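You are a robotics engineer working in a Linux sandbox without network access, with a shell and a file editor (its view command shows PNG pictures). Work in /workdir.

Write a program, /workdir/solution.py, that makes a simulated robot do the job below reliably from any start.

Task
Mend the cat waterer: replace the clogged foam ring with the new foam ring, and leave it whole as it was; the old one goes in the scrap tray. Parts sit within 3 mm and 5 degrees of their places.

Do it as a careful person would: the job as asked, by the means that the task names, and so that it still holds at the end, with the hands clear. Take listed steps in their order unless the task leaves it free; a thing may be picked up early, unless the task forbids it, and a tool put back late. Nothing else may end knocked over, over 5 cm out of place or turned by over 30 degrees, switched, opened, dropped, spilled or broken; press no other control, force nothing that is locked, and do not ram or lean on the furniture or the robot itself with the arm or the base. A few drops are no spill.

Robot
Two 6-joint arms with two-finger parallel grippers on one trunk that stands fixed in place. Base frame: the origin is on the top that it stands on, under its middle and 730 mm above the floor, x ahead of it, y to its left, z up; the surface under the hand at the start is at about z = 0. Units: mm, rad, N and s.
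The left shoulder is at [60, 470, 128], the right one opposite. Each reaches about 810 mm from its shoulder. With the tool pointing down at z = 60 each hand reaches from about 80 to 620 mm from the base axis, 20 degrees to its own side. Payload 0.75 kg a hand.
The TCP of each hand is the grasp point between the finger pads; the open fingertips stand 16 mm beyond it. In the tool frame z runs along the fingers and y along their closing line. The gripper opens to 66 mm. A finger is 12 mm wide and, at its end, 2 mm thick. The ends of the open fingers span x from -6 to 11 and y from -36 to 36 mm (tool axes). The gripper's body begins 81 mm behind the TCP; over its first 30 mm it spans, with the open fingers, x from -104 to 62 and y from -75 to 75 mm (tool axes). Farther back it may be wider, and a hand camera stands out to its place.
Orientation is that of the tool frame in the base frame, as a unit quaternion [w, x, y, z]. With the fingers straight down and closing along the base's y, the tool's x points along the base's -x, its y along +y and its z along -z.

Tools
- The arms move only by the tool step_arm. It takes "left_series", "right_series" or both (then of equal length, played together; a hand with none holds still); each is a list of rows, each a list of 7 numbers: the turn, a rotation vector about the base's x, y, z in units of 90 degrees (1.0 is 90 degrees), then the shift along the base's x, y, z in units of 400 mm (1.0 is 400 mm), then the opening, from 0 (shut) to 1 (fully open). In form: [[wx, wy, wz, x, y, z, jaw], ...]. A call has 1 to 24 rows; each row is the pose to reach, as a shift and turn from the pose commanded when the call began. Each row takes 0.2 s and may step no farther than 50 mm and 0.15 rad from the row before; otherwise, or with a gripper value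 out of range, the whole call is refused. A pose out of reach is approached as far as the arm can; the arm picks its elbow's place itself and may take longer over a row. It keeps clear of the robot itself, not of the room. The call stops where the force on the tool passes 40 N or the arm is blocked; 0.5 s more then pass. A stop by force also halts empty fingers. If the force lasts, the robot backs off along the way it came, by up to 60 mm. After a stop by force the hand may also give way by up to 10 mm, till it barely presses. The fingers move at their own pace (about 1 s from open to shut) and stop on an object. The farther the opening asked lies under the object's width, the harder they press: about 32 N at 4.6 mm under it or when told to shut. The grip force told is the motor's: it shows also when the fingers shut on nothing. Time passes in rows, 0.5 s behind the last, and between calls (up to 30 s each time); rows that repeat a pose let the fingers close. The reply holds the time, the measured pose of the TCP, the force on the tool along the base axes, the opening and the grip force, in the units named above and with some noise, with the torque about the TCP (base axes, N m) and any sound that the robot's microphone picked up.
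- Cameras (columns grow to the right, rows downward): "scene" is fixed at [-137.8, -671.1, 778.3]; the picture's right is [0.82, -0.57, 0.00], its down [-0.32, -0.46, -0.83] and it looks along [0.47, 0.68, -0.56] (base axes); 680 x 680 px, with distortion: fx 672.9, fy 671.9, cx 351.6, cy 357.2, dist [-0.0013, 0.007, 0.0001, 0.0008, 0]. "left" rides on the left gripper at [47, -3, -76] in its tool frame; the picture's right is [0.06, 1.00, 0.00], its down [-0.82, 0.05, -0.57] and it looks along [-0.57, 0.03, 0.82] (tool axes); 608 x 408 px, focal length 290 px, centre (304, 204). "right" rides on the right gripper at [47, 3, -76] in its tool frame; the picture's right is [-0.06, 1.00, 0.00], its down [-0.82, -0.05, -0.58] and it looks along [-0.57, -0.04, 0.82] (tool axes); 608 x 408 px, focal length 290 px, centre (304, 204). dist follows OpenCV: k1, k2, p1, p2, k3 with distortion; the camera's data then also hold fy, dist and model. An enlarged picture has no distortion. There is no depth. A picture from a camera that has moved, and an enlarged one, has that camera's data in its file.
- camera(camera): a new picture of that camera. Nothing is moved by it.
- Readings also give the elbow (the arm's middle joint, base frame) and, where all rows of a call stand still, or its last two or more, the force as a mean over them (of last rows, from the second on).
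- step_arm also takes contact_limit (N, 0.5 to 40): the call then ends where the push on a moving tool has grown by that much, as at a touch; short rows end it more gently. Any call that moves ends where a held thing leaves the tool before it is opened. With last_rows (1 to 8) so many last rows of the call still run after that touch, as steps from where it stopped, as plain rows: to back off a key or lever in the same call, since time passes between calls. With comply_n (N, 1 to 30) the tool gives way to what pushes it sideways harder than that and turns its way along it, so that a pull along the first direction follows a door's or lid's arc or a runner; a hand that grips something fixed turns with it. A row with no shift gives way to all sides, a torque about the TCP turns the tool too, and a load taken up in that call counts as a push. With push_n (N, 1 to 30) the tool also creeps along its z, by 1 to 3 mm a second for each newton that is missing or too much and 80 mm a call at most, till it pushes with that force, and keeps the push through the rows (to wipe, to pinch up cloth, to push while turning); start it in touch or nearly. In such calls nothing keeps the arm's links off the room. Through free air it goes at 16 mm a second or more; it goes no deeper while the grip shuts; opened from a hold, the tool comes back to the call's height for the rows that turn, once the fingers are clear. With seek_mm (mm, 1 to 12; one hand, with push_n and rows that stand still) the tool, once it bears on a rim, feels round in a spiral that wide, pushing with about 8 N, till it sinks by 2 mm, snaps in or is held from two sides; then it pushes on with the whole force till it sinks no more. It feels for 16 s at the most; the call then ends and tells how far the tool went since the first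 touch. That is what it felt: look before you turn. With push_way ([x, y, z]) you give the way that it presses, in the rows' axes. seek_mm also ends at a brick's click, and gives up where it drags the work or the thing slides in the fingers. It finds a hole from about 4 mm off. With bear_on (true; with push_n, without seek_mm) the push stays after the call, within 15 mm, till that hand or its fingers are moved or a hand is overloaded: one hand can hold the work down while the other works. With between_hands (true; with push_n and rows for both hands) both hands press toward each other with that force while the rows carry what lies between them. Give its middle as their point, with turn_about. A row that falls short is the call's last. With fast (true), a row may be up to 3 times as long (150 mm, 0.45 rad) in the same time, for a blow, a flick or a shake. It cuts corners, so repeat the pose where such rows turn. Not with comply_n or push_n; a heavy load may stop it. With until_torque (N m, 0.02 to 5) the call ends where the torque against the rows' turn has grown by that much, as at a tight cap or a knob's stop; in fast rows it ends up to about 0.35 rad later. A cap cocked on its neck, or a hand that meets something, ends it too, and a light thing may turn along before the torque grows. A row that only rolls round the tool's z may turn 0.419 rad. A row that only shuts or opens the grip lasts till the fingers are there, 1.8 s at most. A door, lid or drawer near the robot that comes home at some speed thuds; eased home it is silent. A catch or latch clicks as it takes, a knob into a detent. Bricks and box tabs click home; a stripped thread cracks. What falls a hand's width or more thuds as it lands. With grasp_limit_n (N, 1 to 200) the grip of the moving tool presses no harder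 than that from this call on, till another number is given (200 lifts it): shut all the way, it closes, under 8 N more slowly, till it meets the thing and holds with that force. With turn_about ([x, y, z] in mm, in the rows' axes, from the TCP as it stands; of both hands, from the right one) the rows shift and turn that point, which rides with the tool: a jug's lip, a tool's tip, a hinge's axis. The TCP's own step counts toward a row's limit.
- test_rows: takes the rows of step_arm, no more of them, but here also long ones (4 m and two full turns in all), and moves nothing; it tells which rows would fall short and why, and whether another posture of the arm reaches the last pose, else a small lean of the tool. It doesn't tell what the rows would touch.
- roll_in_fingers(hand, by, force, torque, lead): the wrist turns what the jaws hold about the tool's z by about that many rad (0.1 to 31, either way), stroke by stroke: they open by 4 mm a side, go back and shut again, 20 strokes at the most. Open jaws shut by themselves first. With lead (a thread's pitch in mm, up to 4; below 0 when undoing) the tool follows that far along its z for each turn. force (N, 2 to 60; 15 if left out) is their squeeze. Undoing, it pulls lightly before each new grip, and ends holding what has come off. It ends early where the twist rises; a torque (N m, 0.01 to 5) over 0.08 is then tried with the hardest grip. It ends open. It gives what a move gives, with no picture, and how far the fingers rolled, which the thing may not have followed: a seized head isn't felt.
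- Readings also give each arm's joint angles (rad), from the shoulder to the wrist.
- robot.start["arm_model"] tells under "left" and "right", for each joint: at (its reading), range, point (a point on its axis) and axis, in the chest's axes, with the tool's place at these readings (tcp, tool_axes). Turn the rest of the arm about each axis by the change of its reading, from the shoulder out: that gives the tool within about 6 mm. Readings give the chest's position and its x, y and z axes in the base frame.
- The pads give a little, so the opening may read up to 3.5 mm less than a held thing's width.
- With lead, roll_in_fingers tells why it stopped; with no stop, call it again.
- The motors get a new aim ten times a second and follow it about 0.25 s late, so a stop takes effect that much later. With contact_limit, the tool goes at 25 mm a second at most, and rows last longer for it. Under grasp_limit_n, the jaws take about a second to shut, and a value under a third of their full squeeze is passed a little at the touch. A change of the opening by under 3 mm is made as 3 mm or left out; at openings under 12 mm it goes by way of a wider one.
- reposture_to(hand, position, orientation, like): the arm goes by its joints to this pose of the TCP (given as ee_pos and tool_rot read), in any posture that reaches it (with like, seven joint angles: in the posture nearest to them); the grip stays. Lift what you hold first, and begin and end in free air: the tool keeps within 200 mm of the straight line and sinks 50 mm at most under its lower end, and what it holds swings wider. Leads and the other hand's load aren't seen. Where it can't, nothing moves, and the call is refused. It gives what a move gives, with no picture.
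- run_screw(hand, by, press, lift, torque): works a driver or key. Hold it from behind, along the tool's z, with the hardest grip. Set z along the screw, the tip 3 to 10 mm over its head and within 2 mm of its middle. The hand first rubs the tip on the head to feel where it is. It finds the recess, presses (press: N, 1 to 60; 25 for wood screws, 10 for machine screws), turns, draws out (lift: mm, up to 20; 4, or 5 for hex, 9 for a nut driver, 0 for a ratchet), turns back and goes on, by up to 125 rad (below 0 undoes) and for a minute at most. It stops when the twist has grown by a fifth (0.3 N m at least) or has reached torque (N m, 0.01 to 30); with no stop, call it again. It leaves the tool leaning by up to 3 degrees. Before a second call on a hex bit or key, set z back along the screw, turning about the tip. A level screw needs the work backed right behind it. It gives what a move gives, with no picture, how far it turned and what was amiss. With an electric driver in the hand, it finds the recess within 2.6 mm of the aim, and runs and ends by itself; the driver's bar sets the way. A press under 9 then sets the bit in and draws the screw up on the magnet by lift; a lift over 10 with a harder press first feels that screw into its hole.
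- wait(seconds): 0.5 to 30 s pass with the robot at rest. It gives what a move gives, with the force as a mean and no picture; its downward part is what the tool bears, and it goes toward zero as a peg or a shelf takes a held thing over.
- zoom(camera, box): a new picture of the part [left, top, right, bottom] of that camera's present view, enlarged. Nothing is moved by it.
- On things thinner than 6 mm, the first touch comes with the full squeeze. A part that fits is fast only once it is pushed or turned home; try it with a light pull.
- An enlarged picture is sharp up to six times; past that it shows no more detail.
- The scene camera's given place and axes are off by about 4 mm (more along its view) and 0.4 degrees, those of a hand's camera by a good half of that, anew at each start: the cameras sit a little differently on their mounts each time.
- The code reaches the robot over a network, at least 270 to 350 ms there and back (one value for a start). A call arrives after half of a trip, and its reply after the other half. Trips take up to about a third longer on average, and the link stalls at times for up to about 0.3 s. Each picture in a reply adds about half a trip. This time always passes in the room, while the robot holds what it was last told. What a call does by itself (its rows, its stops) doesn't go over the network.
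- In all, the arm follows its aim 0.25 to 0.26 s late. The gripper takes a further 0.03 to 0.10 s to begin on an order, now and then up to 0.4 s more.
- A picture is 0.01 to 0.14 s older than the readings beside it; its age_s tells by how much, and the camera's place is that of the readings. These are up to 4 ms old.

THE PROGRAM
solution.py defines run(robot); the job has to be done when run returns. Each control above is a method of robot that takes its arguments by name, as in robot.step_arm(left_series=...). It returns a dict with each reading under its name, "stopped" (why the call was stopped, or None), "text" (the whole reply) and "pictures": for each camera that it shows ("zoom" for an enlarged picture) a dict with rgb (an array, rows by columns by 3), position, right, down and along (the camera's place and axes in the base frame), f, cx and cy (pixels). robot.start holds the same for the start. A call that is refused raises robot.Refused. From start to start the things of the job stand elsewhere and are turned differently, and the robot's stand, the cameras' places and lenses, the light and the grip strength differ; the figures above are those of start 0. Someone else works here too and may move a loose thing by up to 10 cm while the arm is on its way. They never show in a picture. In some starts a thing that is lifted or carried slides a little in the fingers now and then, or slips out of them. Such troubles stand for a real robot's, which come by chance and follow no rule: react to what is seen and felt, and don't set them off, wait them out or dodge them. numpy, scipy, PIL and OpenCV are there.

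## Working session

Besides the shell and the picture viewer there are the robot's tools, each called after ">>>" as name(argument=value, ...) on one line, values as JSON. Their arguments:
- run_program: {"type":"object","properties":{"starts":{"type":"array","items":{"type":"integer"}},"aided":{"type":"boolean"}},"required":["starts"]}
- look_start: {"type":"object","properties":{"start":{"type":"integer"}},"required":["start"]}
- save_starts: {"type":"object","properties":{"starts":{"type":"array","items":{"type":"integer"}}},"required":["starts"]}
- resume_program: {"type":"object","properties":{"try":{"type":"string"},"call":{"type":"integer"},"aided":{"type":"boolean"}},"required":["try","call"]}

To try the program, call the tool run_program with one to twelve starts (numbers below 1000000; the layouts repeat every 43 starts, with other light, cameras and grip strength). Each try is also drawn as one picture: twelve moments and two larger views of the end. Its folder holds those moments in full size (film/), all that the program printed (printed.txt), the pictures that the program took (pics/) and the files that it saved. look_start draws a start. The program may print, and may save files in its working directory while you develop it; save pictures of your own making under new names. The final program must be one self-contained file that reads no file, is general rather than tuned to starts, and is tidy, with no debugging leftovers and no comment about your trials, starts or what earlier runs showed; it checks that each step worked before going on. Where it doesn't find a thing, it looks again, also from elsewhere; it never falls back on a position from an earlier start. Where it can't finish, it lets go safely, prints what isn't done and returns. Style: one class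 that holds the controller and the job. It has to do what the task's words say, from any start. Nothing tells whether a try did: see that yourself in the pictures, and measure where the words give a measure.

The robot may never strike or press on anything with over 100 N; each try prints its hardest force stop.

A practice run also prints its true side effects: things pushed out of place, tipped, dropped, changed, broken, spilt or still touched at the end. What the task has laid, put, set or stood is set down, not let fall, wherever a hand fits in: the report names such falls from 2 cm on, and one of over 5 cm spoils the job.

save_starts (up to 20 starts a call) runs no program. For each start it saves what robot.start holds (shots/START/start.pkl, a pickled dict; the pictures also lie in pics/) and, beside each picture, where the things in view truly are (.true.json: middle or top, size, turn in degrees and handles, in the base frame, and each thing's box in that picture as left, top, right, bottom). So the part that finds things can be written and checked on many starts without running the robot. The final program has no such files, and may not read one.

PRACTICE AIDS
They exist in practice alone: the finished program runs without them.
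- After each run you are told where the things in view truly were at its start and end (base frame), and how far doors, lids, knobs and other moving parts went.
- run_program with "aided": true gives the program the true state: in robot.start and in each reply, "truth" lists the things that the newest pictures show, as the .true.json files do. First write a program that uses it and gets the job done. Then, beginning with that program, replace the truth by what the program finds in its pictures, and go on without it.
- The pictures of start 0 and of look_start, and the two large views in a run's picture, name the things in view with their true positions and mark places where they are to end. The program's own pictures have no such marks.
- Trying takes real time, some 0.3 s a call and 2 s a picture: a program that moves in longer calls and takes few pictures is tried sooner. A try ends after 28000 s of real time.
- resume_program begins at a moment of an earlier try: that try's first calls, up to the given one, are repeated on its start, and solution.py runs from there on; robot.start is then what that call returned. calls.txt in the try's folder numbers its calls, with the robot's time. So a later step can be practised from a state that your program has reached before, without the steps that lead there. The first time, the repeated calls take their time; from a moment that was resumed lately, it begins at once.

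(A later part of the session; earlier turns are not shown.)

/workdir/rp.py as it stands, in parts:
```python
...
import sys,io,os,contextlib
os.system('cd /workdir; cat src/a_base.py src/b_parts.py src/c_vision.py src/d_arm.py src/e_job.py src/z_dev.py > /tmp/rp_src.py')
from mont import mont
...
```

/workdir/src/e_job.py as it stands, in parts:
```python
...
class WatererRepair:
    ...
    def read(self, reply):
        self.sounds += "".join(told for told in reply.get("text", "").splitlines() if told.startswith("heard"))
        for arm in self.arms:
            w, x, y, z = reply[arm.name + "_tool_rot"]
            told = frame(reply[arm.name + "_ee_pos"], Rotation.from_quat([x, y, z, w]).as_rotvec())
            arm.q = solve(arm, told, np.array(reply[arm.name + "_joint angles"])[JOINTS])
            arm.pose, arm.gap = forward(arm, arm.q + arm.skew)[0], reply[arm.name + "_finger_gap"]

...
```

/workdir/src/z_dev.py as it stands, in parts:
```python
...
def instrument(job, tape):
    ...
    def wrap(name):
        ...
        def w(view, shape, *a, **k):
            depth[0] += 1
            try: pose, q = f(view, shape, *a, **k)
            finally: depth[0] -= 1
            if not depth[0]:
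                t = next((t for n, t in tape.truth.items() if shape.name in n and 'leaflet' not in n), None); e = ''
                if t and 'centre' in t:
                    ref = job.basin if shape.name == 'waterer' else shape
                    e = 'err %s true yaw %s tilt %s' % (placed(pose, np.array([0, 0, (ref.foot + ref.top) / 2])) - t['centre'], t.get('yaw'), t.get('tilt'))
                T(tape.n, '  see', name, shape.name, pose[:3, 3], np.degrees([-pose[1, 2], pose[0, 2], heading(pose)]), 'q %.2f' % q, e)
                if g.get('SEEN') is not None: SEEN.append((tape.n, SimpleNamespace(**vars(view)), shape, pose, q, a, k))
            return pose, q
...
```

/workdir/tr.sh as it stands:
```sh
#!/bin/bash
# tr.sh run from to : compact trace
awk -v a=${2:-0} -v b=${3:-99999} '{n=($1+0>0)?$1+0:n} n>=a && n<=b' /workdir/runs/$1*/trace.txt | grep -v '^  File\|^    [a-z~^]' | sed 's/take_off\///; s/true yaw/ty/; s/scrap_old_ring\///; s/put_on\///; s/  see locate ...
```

```bash
cd /workdir && python3 - <<'E'
s=open('src/z_dev.py').read()
s=s.replace("ref = job.basin if shape.name == 'waterer' else shape","ref = next((p for p in job.parts if p.name == shape.name), job.basin)")
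open('src/z_dev.py','w').write(s)
E
./tr.sh 024_start6 1 24 | cut -c1-150 | sed 's/ty -\?[0-9.]* tilt 0//; s/ F \[.*\] gap [0-9. ]*//'; echo; ./tr.sh 024_start1 1 10 | grep 'see\|!!'| sed 's/ty -\?[0-9.]* tilt 0//'; for s in 0 1 2 3 4 5 7; do grep pull_loose runs/024_start$s/trace.txt | sed 's/.*load \[//; s/\] F \[/ /; s/,//g; s/\]//' | awk '{printf "%s/%d%s ", $3,$6,($NF=="pop"?"P":"")} END{print ""}'; grep -h 'skew' runs/024_start$s/trace.txt | sed 's/play.*//; s/  */ /g' | tr '\n' ' '; echo; done
```

```text
1 see waterer [348.7 198.8 11.3] [0.3 -0.1 0.3] q 0.64 err [-11.4 -1.4 2.3] 
1 see new foam ring [278.2 -34.7 2.1] [-0.1 0. 0.1] q 0.79 err [-8.8 1.3 -0.9] 
2 L survey/calibrate/travel [265.6 220. 257.4]
3 see fingertips [268.3 218.1 253.8] [-0.9 -0.5 -126.9] q 0.75 
3 see waterer [345.5 210.9 9.5] [0.3 2.9 1. ] q 0.70 err [-12.8 10.7 0.5] 
4 L survey/calibrate/travel [204.2 448.9 355.7]
5 see waterer [355.6 197.9 9. ] [-0. 0. 0.] q 0.00 err [-4.4 -2.1 0. ] 
6 L survey/calibrate/travel [64.1 262.9 342.9]
7 see waterer [358.8 201.1 8.8] [-0. 0.1 -0.7] q 0.56 err [-1.2 1.1 -0.2] 
8 L survey/calibrate/travel [328.3 199.7 187.9]
9 see waterer [356.6 195.6 9.3] [-0.1 0.4 -1.7] q 0.78 err [-3.2 -4.3 0.3] 
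10 L survey/travel [275.6 347.9 314.8]
11 R survey/calibrate/travel [285.6 7.4 225.8]
12 see fingertips [286. 5.7 226.8] [-8.3 2.4 77.1] q 0.54 
12 see waterer [354.9 206.2 20.6] [2.6 0.5 -0.4] q 0.54 err [-4.8 4.7 11.6] 
13 R survey/calibrate/travel [299.8 66.2 175. ]
14 see fingertips [299.2 62.7 173.2] [-25.6 12.7 62.1] q 0.53 
14 see waterer [355.7 203.4 18.5] [2.6 0.9 -1. ] q 0.50 err [-3.8 1.8 9.4] 
!! The right hand's camera did not see the waterer well.
15 L withdraw/set_jaw [275.5 348.1 314.9]
16 L withdraw [275.5 348.1 314.9]
17 R withdraw/set_jaw [299.8 65.7 173.5]
18 R withdraw [299.2 65.3 191.8]
19 see waterer [598.9 48.2 9.2] [0. -0. 4.1] q 0.12 err [238.8 -151.8 0.2] 
19 see new foam ring [277.9 -35. 2.9] [0. 0. 0.] q 0.25 err [-9.1 1. -0.1] 
20 L survey/calibrate/travel [463.9 113.3 202.7]
21 see waterer [619.9 42.7 -2. ] [0.2 0.6 0.3] q 0.18 err [260.3 -157.4 -11. ] 
22 L survey/calibrate/travel [451.9 280.5 338.2]left hand out of reach, approached as far as the arm can: row 9 (row 
!! The left hand fell short of its aim.
23 L withdraw/set_jaw [452. 280.6 338.2]
24 L withdraw [452. 280.6 338.3]

1 see waterer [360. 200. 10.] [0. -0.1 2. ] q 0.54 err [-0. -0. 1.] 
1 see new foam ring [262.7 -11.3 2.4] [0. -0. 0.1] q 0.75 err [1.7 -0.3 -0.6] 
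3 see fingertips [280.5 218.6 253.7] [-0.8 -0.7 -98.8] q 0.56 
3 see waterer [364.4 217.2 14.5] [3.2 -0.3 -2.2] q 0.67 err [4.2 15.3 5.5] 
5 see fingertips [203.1 449.1 358.9] [0.5 1.7 -29.9] q 0.74 
5 see waterer [360. 200. 10.] [-0. 0. 0.] q 0.00 err [0. -0. 1.] 
7 see waterer [360. 200. 10.] [-0. 0. 0.] q 0.00 err [0. -0. 1.] 
9 see waterer [363.8 213.3 12. ] [3.4 0. -2.7] q 0.76 err [3.8 11.3 3. ] 
!! The left hand's camera did not see the waterer well.
140./-9 140.2/-17 166./-1P 120.7/-3 135.2/-1 
left skew [ -2.4 3. 6.1 -15.4 10.8 -11.3] mount [-0.6 1. 0.1]  right skew [-12.4 7.1 -16.9 27.6 33.6 66.8] mount [ 0.2 2.5 -4.9]  
145.9/-4P 156.1/-1 113.4/-13 113.4/-15 138.3/-1P 
left skew [ -6.6 -9.9 22.9 41.1 -55.4 7.4] mount [-0.7 -0.5 2. ]  right skew [ -5.1 4.5 -7.2 -13.2 21.8 32.8] mount [ 1.6 -1.6 -0.2]  
146.5/-3P 156.9/-2 113.5/-11 113.5/-15 114.3/-22 146.6/-1P 
left skew [ 41.2 -6. 18.1 -2.4 -45.6 -31.4] mount [ 2.8 -0.1 -2.9]  right skew [ 1.6 -21.9 30.6 21.5 -1.2 -13.5] mount [ 0.2 0.5 -2.3]  
146.5/-3P 149.9/-5 165.2/-1 115.1/-15 133.3/-1P 
left skew [-41.3 4.4 -0.8 50.9 25.2 -61.1] mount [ 1.9 0.4 -4.5]  right skew [-10.2 22.2 -32.4 38.8 14.8 -43.3] mount [ 3. 0.1 -0.6]  
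140.2/-6 155.2/-2P 115.4/-9 132.6/-2P 
left skew [ 2.2 -2.1 13.4 -29.9 -12.6 -2.9] mount [ 1.7 -3.1 2.5]  right skew [ 16.5 36.7 -50. -46.3 14.5 17.3] mount [-0. 0.1 -0.4]  
146.6/-4P 152./-5 170./-1 112.7/-10 127.7/-3P 
left skew [ -7.3 -4. 12. 12.1 -8.6 -85.4] mount [ 1.4 -1.3 4.4]  right skew [ -2.6 31.5 -47.6 -9.8 63.6 -21.7] mount [ 2. 0.7 -3.1]  
140.4/-10 157.3/-1P 115.2/-13 133.3/-1P 
left skew [ 8.8 -8.4 27.5 -43.1 -11.1 5.9] mount [ 0.8 1.6 -1.4]  right skew [ -5.4 18.3 -27.2 35.8 22.9 -18.5] mount [0.2 4. 1.4]  
```

```bash
cd /workdir && ls && wc -l src/*.py && cat build.sh && cat src/a_base.py src/b_parts.py
```

```text
__pycache__
an.py
arm.py
b1.py
b2.py
b3.py
b4.py
b5.py
ba.py
ba2.py
ba3.py
ba4.py
build.sh
devlib.py
devlib2.py
exp.py
explib.py
f1.py
f2.py
f3.py
final.py
fr.py
g1.py
g2.py
geo.py
k1.py
lib.py
m.png
mont.py
o1.py
o2.py
pics
rp.py
runs
shots
solution.py
src
st.sh
start0
summ.py
t_scene.py
tr.sh
vis.py
x1.py
   68 src/a_base.py
  103 src/b_parts.py
  203 src/c_vision.py
   87 src/d_arm.py
  494 src/e_job.py
   78 src/z_dev.py
 1033 total
#!/bin/bash
# usage: build.sh [final | 'python tail']
cd /workdir
cat src/a_base.py src/b_parts.py src/c_vision.py src/d_arm.py src/e_job.py > final.py
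if [ "$1" = final ]; then cp final.py solution.py; else cat final.py src/z_dev.py > solution.py; echo "${1:-def run(robot): dev(robot)}" >> solution.py; fi
python3 -m py_compile solution.py
from types import SimpleNamespace

import cv2
import numpy as np
from numpy.linalg import inv, norm
from scipy.optimize import least_squares
from scipy.spatial.transform import Rotation

DEG = np.pi / 180
PAD = 3.0   # the middle of the finger pads lies this far along the tool's x from the TCP


# ---------------------------------------------------------------- poses (4 x 4 matrices)

def frame(pos=(0, 0, 0), turn=(0, 0, 0)):
    """The pose with this position and this rotation vector."""
    pose = np.eye(4)
    pose[:3, :3], pose[:3, 3] = cv2.Rodrigues(np.array(turn, float))[0], pos
    return pose


def frame_of_axes(pos, axes):
    """The pose with this position and these x, y and z axes."""
    return frame(pos, Rotation.from_matrix(np.transpose(axes)).as_rotvec())


def between(a, b):
    """The shift and turn, in base axes, that lead from pose a to pose b."""
    return np.r_[b[:3, 3] - a[:3, 3], Rotation.from_matrix(b[:3, :3] @ a[:3, :3].T).as_rotvec()]


def moved(pose, shift, turn=(0, 0, 0)):
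    """A pose after a shift and a turn about its own origin, both in base axes."""
    out = frame(turn=turn) @ pose
    out[:3, 3] = pose[:3, 3] + shift
    return out


def at_height(pose, z):
    return moved(pose, (0, 0, z - pose[2, 3]))


def placed(pose, points):
    return points @ pose[:3, :3].T + pose[:3, 3]


def tilt(pose):
    return np.arccos(np.clip(pose[2, 2], -1, 1))


def heading(pose):
    return np.arctan2(pose[1, 0] - pose[0, 1], pose[0, 0] + pose[1, 1])


def hand_pose(pos, yaw=0.0, lean=0.0):
    """A tool pose with the fingers down, or leaning toward the direction yaw."""
    return frame(pos, (0, 0, yaw)) @ frame(turn=(0, np.pi - lean, 0))


def grid(*axes):
    return np.stack(np.meshgrid(*axes, indexing="ij"), -1).reshape(-1, len(axes))


def span(reach, step):
    count = int(np.ceil(reach / step))
    return np.linspace(-reach, reach, 2 * count + 1)


# ---------------------------------------------------------------- the parts
# Heights count from the basin's foot with the waterer whole, so a part in its place has the basin's pose.
# Edges are rows of a point and a direction; solids are rings (r0, r1, z0, z1); walls are (r, z0, z1).

COLOURS = {"pink": (335, 28, 0.10), "yellow": (50, 18, 0.35), "green": (145, 35, 0.16),  # hue, width, least saturation
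           "blue": (212, 22, 0.40), "red": (357, 16, 0.45)}


def line(a, b, count):
    way = np.subtract(b, a)
    return np.c_[a + np.outer((np.arange(count) + 0.5) / count, way), np.tile(way / norm(way), (count, 1))]


def repeated(count, edges):
    turns = [frame(turn=(0, 0, 2 * np.pi * i / count)) for i in range(count)]
    return np.vstack([np.c_[placed(t, edges[:, :3]), placed(t, edges[:, 3:])] for t in turns])


def circles(*rings):
    return np.vstack([repeated(int(np.clip(2 * r, 30, 110)), np.array([[r, 0, z, 0, 1, 0.0]])) for r, z in rings])


def bars(count, r0, r1, z, inner, outer):
    return repeated(count, np.vstack([line((r0, s * inner, z), (r1, s * outer, z), 3) for s in (-0.5, 0.5)]))


def petals():
    a = np.linspace(-1.7, 1.7, 11)
    return repeated(8, np.c_[18 + 8.6 * np.cos(a), 7.1 * np.sin(a), 0 * a + 129.3, -1.2 * np.sin(a), np.cos(a), 0 * a])


def tint(name, r, z):
    return name, circles((r, z))[::3, :3]


def make_part(name, edges, solids, **more):
    """Besides its shape, a part has the height of its foot and top and the room that it takes with the hand round
    it. The grip on it has a height, a turn, a width, and the openings asked before and in it."""
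    plain = dict(pattern=np.zeros((0, 6)), fold=0, walls=[], tints=[], room=50, twist=0, opening=66, pinch=0,
                 pose=None, heading=0.0)
    return SimpleNamespace(name=name, edges=edges, solids=solids, **{**plain, **more})


def make_ring(name, tints):
    """A foam ring stays round only while the fingers barely close on it."""
    return make_part(name, circles((27.9, 36), (19.6, 36.6), (27.9, 6.2), (19.7, 6.5)), [(19.7, 28, 6, 36.5)],
                     walls=[(28, 6, 36)], tints=tints, foot=6, top=38, grip=34, width=54, pinch=54.4)


def make_parts():
    basin = make_part(
        "basin", circles((84.7, 67.7), (79.3, 68.3), (77.9, 48.6), (70, 48.6), (70, 11), (64, 5), (79, 3),
                         (17.4, 39), (19, 37.3), (19, 6), (4.3, 50.5)),
        [(79.5, 84, 49, 68), (70, 79, 0, 49), (0, 70, 0, 5), (0, 18.8, 5, 38.5)], walls=[(19, 8, 36)],
        foot=0, top=70, room=88, grip=0)
    riser = make_part(
        "riser tube", circles((26, 40.5), (6.8, 120.8), (4.8, 121)), [(0, 26, 39, 41), (0, 7.5, 41, 121)],
        walls=[(7.9, 48, 118)], foot=39, top=122, grip=108, width=14.5, opening=36)
    tray = make_part(
        "filter tray", circles((75.3, 62.3), (70.8, 62.1), (70.8, 54.5), (14.3, 86), (8.7, 86)),
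        [(9, 14.3, 54, 86), (71, 75.3, 50, 62), (9, 75, 50, 54.5)], pattern=bars(18, 30, 63, 54.5, 2.3, 2.3),
        fold=18, tints=[tint("green", 73, 62)], foot=50, top=86, room=77, grip=82, width=30, opening=52)
    carbon = make_part(
        "carbon filter", circles((67.8, 61), (60.7, 61), (29.5, 61), (20.4, 81.1), (16.5, 82)),
        [(16.5, 20.4, 61, 82), (16.5, 67.8, 54, 61)], pattern=bars(6, 33, 59, 61, 8, 14),
        fold=6, foot=54, top=82, room=68, grip=83, width=40.7, opening=62)
    lid = make_part(
        "steel top", circles((86, 77.4), (85.6, 71), (81.7, 77.7), (78.1, 72.9), (28.5, 73.5), (25.2, 99.2), (21.5, 99.5)),
        [(21.5, 26, 74, 99.5), (81.7, 86, 70, 77.4), (21.5, 86, 70, 73)], pattern=bars(24, 62, 74, 73.3, 2.3, 2.3),
        walls=[(26.6, 78, 97)], fold=24, foot=64, top=100, room=87, grip=96, width=53.5)
    flower = make_part(
        "flower spout", circles((9.8, 132.3)), [(0, 21, 126, 129), (0, 13, 108, 126)], pattern=petals(), fold=8,
        tints=[tint("pink", 18, 130), tint("yellow", 5, 134)], foot=108, top=136, grip=132, width=50,
        twist=67.5 * DEG)
    old, new = make_ring("clogged foam ring", []), make_ring("new foam ring", [tint("blue", 24, 37)])
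    return basin, old, new, riser, tray, carbon, lid, flower


def joined(parts):
    """These parts in their places as one shape, with the colours of the top one and the pattern of the top disc."""
    disc = max(reversed(parts), key=lambda part: part.fold > 0 and part.room > 60)
    return make_part("waterer", np.vstack([part.edges for part in parts]), sum((part.solids for part in parts), []),
                     walls=sum((part.walls for part in parts), []), tints=parts[-1].tints,
                     pattern=disc.pattern, fold=disc.fold)


def squashed(ring, gap):
    narrow = min(1, gap / 55.6)
    return make_part(ring.name, ring.edges * [1, narrow, 1, 1, narrow, 1], ring.solids, tints=ring.tints)


def finger(side, gap, length):
    """Corners of a finger's end and of its cross-section some way back, in the tool frame."""
    return np.array([[PAD + x * (4.6 + 0.19 * back), side * (gap / 2 + out * (4.2 + 0.44 * back)), 16 - back]
                     for back in (0, length) for x, out in ((-1, 0), (1, 0), (1, 1), (-1, 1))])


def fingertips(gap):
    ends = [finger(side, gap, 20) for side in (-1, 1)]
    return make_part("fingertips", np.vstack([line(c[a], c[b], 8) for c in ends
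                                              for a, b in ((0, 1), (0, 4), (2, 6))]), [])
```

```bash
cd /workdir && cat src/c_vision.py
```

```text
# ---------------------------------------------------------------- pictures

def make_view(picture, change=np.eye(4), shift=np.zeros(3)):
    """A picture with its camera's pose, corrected by a change in base axes and a shift on its mount."""
    rgb = np.ascontiguousarray(picture["rgb"], np.uint8)
    pose = frame_of_axes(picture["position"], [picture["right"], picture["down"], picture["along"]])
    return SimpleNamespace(rgb=rgb, pose=change @ pose @ frame(shift), f=float(picture["f"]), maps={},
                           centre=np.array([picture["cx"], picture["cy"]]) - 0.5,
                           free=np.ones(rgb.shape[:2], np.float32))


def project(view, points):
    local = (points - view.pose[:3, 3]) @ view.pose[:3, :3]
    return local[..., :2] / np.maximum(local[..., 2:], 1.0) * view.f + view.centre


def sample(image, pixels):
    """The values of an image at these pixels; zero outside it."""
    flat = np.clip(pixels, -9, 9999).reshape(-1, 2).astype(np.float32)
    values = cv2.remap(image, np.resize(flat, (len(flat) // 1000 + 1, 1000, 2)), None, cv2.INTER_LINEAR)
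    return values.reshape(-1, *image.shape[2:])[:len(flat)].reshape(pixels.shape[:-1] + image.shape[2:])


def slopes(view, blur):
    """The structure tensor of the picture's colours, relative to the brightness around."""
    if blur not in view.maps:
        smooth = cv2.GaussianBlur(view.rgb.astype(np.float32), (0, 0), blur)
        dx, dy = (cv2.Sobel(smooth, -1, i, 1 - i, scale=blur / 8) for i in (1, 0))
        gain = view.free / (cv2.GaussianBlur(smooth.mean(2), (0, 0), 8) + 30) ** 2
        view.maps[blur] = np.dstack([(dx * dx).mean(2), (dx * dy).mean(2), (dy * dy).mean(2)]) * gain[..., None]
    return view.maps[blur]


def contrast(view, pixels, normals, blur):
    """How strongly the colour changes across these normals."""
    tensor, nx, ny = sample(slopes(view, blur), pixels), normals[..., 0], normals[..., 1]
    across = tensor[..., 0] * nx * nx + 2 * tensor[..., 1] * nx * ny + tensor[..., 2] * ny * ny
    along = tensor[..., 0] + tensor[..., 2] - across
    return np.sqrt(np.maximum(across - 2 * along, 0))


def colour_mask(view, name):
    if name not in view.maps:
        hue, width, least = COLOURS[name]
        hsv = cv2.cvtColor(cv2.GaussianBlur(view.rgb, (0, 0), 0.8).astype(np.float32) / 255, cv2.COLOR_RGB2HSV)
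        near = np.abs((hsv[..., 0] - hue + 180) % 360 - 180) < width
        view.maps[name] = (near & (hsv[..., 1] > least) & (hsv[..., 2] > 0.08)) * view.free
    return view.maps[name]


def hidden(solids, points, eye):
    """Which points these solid rings hide from the eye."""
    ray, out = eye - points, np.zeros(len(points), bool)
    rise = np.where(np.abs(ray[:, 2]) < 1e-6, 1e-6, ray[:, 2])
    nearest = -(points[:, :2] * ray[:, :2]).sum(1) / ((ray[:, :2] ** 2).sum(1) + 1e-9)
    for r0, r1, z0, z1 in solids:
        ends = np.sort((np.array([[z0 + 0.6], [z1 - 0.6]]) - points[:, 2]) / rise, axis=0).clip(0, 1)
        a, b, c = (norm(points[:, :2] + ray[:, :2] * s[:, None], axis=1) for s in (*ends, nearest.clip(*ends)))
        out |= (ends[1] > ends[0]) & (c < r1 - 0.3) & (np.maximum(a, b) > r0 + 0.3)
    return out


def outline(view, shape, pose, edges, others=()):
    """Of these edges and the shape's walls, the points that nothing hides, and their normals in the picture."""
    eye = placed(inv(pose), view.pose[:3, 3])
    for r, z0, z1 in shape.walls if edges is not shape.pattern else ():
        side = np.arccos(min(1, r / (norm(eye[:2]) + 1e-6)))
        for a in np.arctan2(eye[1], eye[0]) + np.array([side, -side] if side > 0.5 else []):
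            x, y = r * np.cos(a), r * np.sin(a)
            edges = np.vstack([edges, line((x, y, z0), (x, y, z1), int(z1 - z0) // 3)])
    edges = edges[~hidden(shape.solids, edges[:, :3], eye)]
    for solids, place in others:
        local = inv(place)
        edges = edges[~hidden(solids, placed(local @ pose, edges[:, :3]), placed(local, view.pose[:3, 3]))]
    points = edges[:, :3]
    way = project(view, placed(pose, points + 0.1 * edges[:, 3:])) - project(view, placed(pose, points))
    return points, way[:, ::-1] * [-1, 1] / (norm(way, axis=1, keepdims=True) + 1e-9)


def search(view, shape, pose, shifts, others=(), blur=1.6):
    """The shift of a pose at which the shape's plain edges and colours fit best, and how well."""
    points, normals = outline(view, shape, pose, shape.edges, others)
    score = np.ones(len(shifts))
    for name, spots in shape.tints:
        pixels = project(view, placed(pose, spots) + shifts[:, None])
        share = sample(colour_mask(view, name), pixels).sum(1) / (sample(view.free, pixels).sum(1) + 1)
        score *= np.minimum(1, 2 * share)
    keep, thin = score > 0.3, slice(None, None, len(points) // 200 + 1)
    if not keep.any() or len(points) < 8:
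        return 0.0, pose
    pixels = project(view, placed(pose, points[thin]) + shifts[keep, None])
    strength, seen = contrast(view, pixels, normals[thin], blur), sample(view.free, pixels).sum(1)
    score = score[keep] * (strength / (strength + 0.03)).sum(1) / (seen + 0.25 * pixels.shape[1])
    return score.max(), moved(pose, shifts[keep][score.argmax()])


def align_pattern(view, shape, pose, others):
    """The pose turned about its axis, by the least angle, till its slots, spokes or petals fit."""
    def score(turned):
        points, normals = outline(view, shape, turned, shape.pattern, others)
        pixels = project(view, placed(turned, points))[:, None] + normals[:, None] * span(1.5, 0.75)[:, None]
        strength = contrast(view, pixels, normals[:, None], 0.8)
        return (strength / (strength + 0.05)).sum() / (sample(view.free, pixels).sum() + 25)
    return max((pose @ frame(turn=(0, 0, a)) for a in span(np.pi / shape.fold, DEG)), key=score)


def match(view, shape, pose, reach, others):
    """For each edge point in sight, how far off along its normal the picture shows an edge, and how clearly."""
    points, normals = outline(view, shape, pose, np.vstack([shape.edges, shape.pattern]), others)
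    pixels = project(view, placed(pose, points))
    seen = sample(view.free, pixels) > 0.99
    points, normals, pixels, steps = points[seen], normals[seen], pixels[seen], span(reach + 0.5, 0.5)
    strength = contrast(view, pixels[:, None] + normals[:, None] * steps[:, None], normals[:, None], 0.8)
    before, here, after = strength[:, :-2], strength[:, 1:-1], strength[:, 2:]
    clear = ((here >= before) & (here > after) & (here > 0.006)) * here / (here + 0.02)
    best = np.arange(len(points)), (clear * np.exp(-(steps[1:-1] / reach) ** 2)).argmax(1)
    bend = np.minimum(before[best] - 2 * here[best] + after[best], -1e-9)
    off = steps[1:-1][best[1]] + np.clip(0.25 * (before[best] - after[best]) / bend, -0.5, 0.5)
    return points, normals, off, clear[best]


def refine(view, shape, pose, spread, others=(), reaches=(5, 3, 2, 1.5), prior=None):
    """Fits a pose to the picture's edges; spread tells how far (mm, rad) it may be off its prior.
    Gives the pose and the share of the outline that the picture bears out."""
    middle = frame((0, 0, shape.edges[:, 2].mean()))
    pose, prior = pose @ middle, (pose if prior is None else prior) @ middle
    spread, quality = np.array(spread, float), 0.0
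    for reach in reaches:
        points, normals, off, clear = match(view, shape, pose @ inv(middle), reach, others)
        if len(points) < 20:
            return pose @ inv(middle), 0.0
        points = points - middle[:3, 3]

        def across(candidate):
            return (project(view, placed(candidate, points)) * normals).sum(1)
        target = across(pose) + off
        nudges = np.diag([0.1, 0.1, 0.1, 1e-3, 1e-3, 1e-3])
        slope = np.array([(across(moved(pose, n[:3], n[3:])) - across(pose)) / n.sum() for n in nudges]).T
        for _ in range(5):
            miss = target - across(pose)
            weight = clear ** 2 / (1 + (4 * miss / reach) ** 2) * min(1, 150 / len(points))
            step = np.linalg.solve(slope.T * weight @ slope + np.diag(spread ** -2),
                                   slope.T * weight @ miss + between(pose, prior) / spread ** 2)
            pose = moved(pose, step[:3], step[3:])
        quality = (np.minimum(1, 2 * clear) * np.exp(-(miss / 0.8) ** 2)).sum() / (len(points) + 10)
    return pose @ inv(middle), quality


def locate(view, shape, guess, reach, spread, others=()):
    """The pose of a shape within reach of a guess, and the share of its outline that the picture bears out."""
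    middle = frame((0, 0, shape.edges[:, 2].mean()))
    step = 2.2 * norm((guess @ middle - view.pose)[:3, 3]) / view.f
    count = int(np.ceil(reach / 45))
    tiles = (np.arange(count) * 2 + 1 - count) * reach / count
    shifts = grid(span(reach / count, step), span(reach / count, step), span(spread[2], 2 * step))
    finds = [search(view, shape, moved(guess, tile), shifts, others) for tile in grid(tiles, tiles, [0])]

    def fit(pose, reaches):
        pose = align_pattern(view, shape, pose, others) if shape.fold else pose
        prior = moved(guess, between(guess, pose)[:3] * [1, 1, 0], between(guess, pose)[3:] * [0, 0, 1])
        return refine(view, shape, pose, spread, others, reaches, prior)
    fits = [fit(pose, (5, 3, 2, 1.5)) for score, pose in sorted(finds, key=lambda find: -find[0])[:3] if score > 0]
    best, quality = max(fits + [(guess, 0.0)], key=lambda found: found[1])
    for _ in range(4):      # circles one within another mislead the fit, so it is also begun nearer, farther and tipped
        if not 0.2 < quality < 0.85:
            break
        ray, before = (best @ middle - view.pose)[:3, 3], quality
        nudges = [np.r_[ray * 0.02, 0, 0, 0], np.r_[0, 0, 0, np.cross(ray, [0, 0, 1]) / norm(ray[:2]) * spread[4]]]
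        for nudge in [sign * nudge for nudge in nudges for sign in (-1, 1)] + [np.zeros(6)]:
            start = moved(best @ middle, nudge[:3], nudge[3:]) @ inv(middle)
            best, quality = max((best, quality), fit(start, (2.5, 2, 1.5)), key=lambda found: found[1])
        if quality < before + 0.01:
            break
    return best, quality


def locate_scrap_tray(view):
    """The pose of the red tray's rim, or None."""
    xs, ys = np.arange(-100, 800, 2.0), np.arange(-500, 900, 2.0)
    red = sample(colour_mask(view, "red"), project(view, grid(xs, ys, [30]))).reshape(len(xs), -1) > 0.5
    red = cv2.morphologyEx(red.astype(np.uint8), cv2.MORPH_CLOSE, np.ones((5, 5)))
    best, pose = 0.7, None
    for blob in cv2.findContours(red, cv2.RETR_EXTERNAL, cv2.CHAIN_APPROX_SIMPLE)[0]:
        (j, i), size, _ = cv2.minAreaRect(blob)
        short, long = 2 * min(size), 2 * max(size)
        fill = 4 * cv2.contourArea(blob) / (short * long + 1)
        if 85 < short < 145 and 105 < long < 165 and fill > best:
            best, pose = fill, frame((xs[0] + 2 * i, ys[0] + 2 * j, 30))
    return pose


def map_clutter(views, waterer):
    """For each cell of the bench, how far the views show it as other than bare and even: 0 to 1."""
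    cells, total, count = grid(FLOOR_X, FLOOR_Y, [BOARD / 2]), 0.1, 0.1
    for view in views:
        pixels, tensor = project(view, cells), slopes(view, 1.6)
        behind = hidden([(0, 95, 0, 85), (0, 35, 0, 145)], placed(inv(waterer), cells), placed(inv(waterer), view.pose[:3, 3]))
        seen = sample(view.free, pixels) * ~behind
        total = total + seen * np.clip(np.sqrt(sample(tensor[..., 0] + tensor[..., 2], pixels)) / 0.03 - 0.7, 0, 1)
        count = count + seen
    return (total / count).reshape(len(FLOOR_X), -1).astype(np.float32)
```

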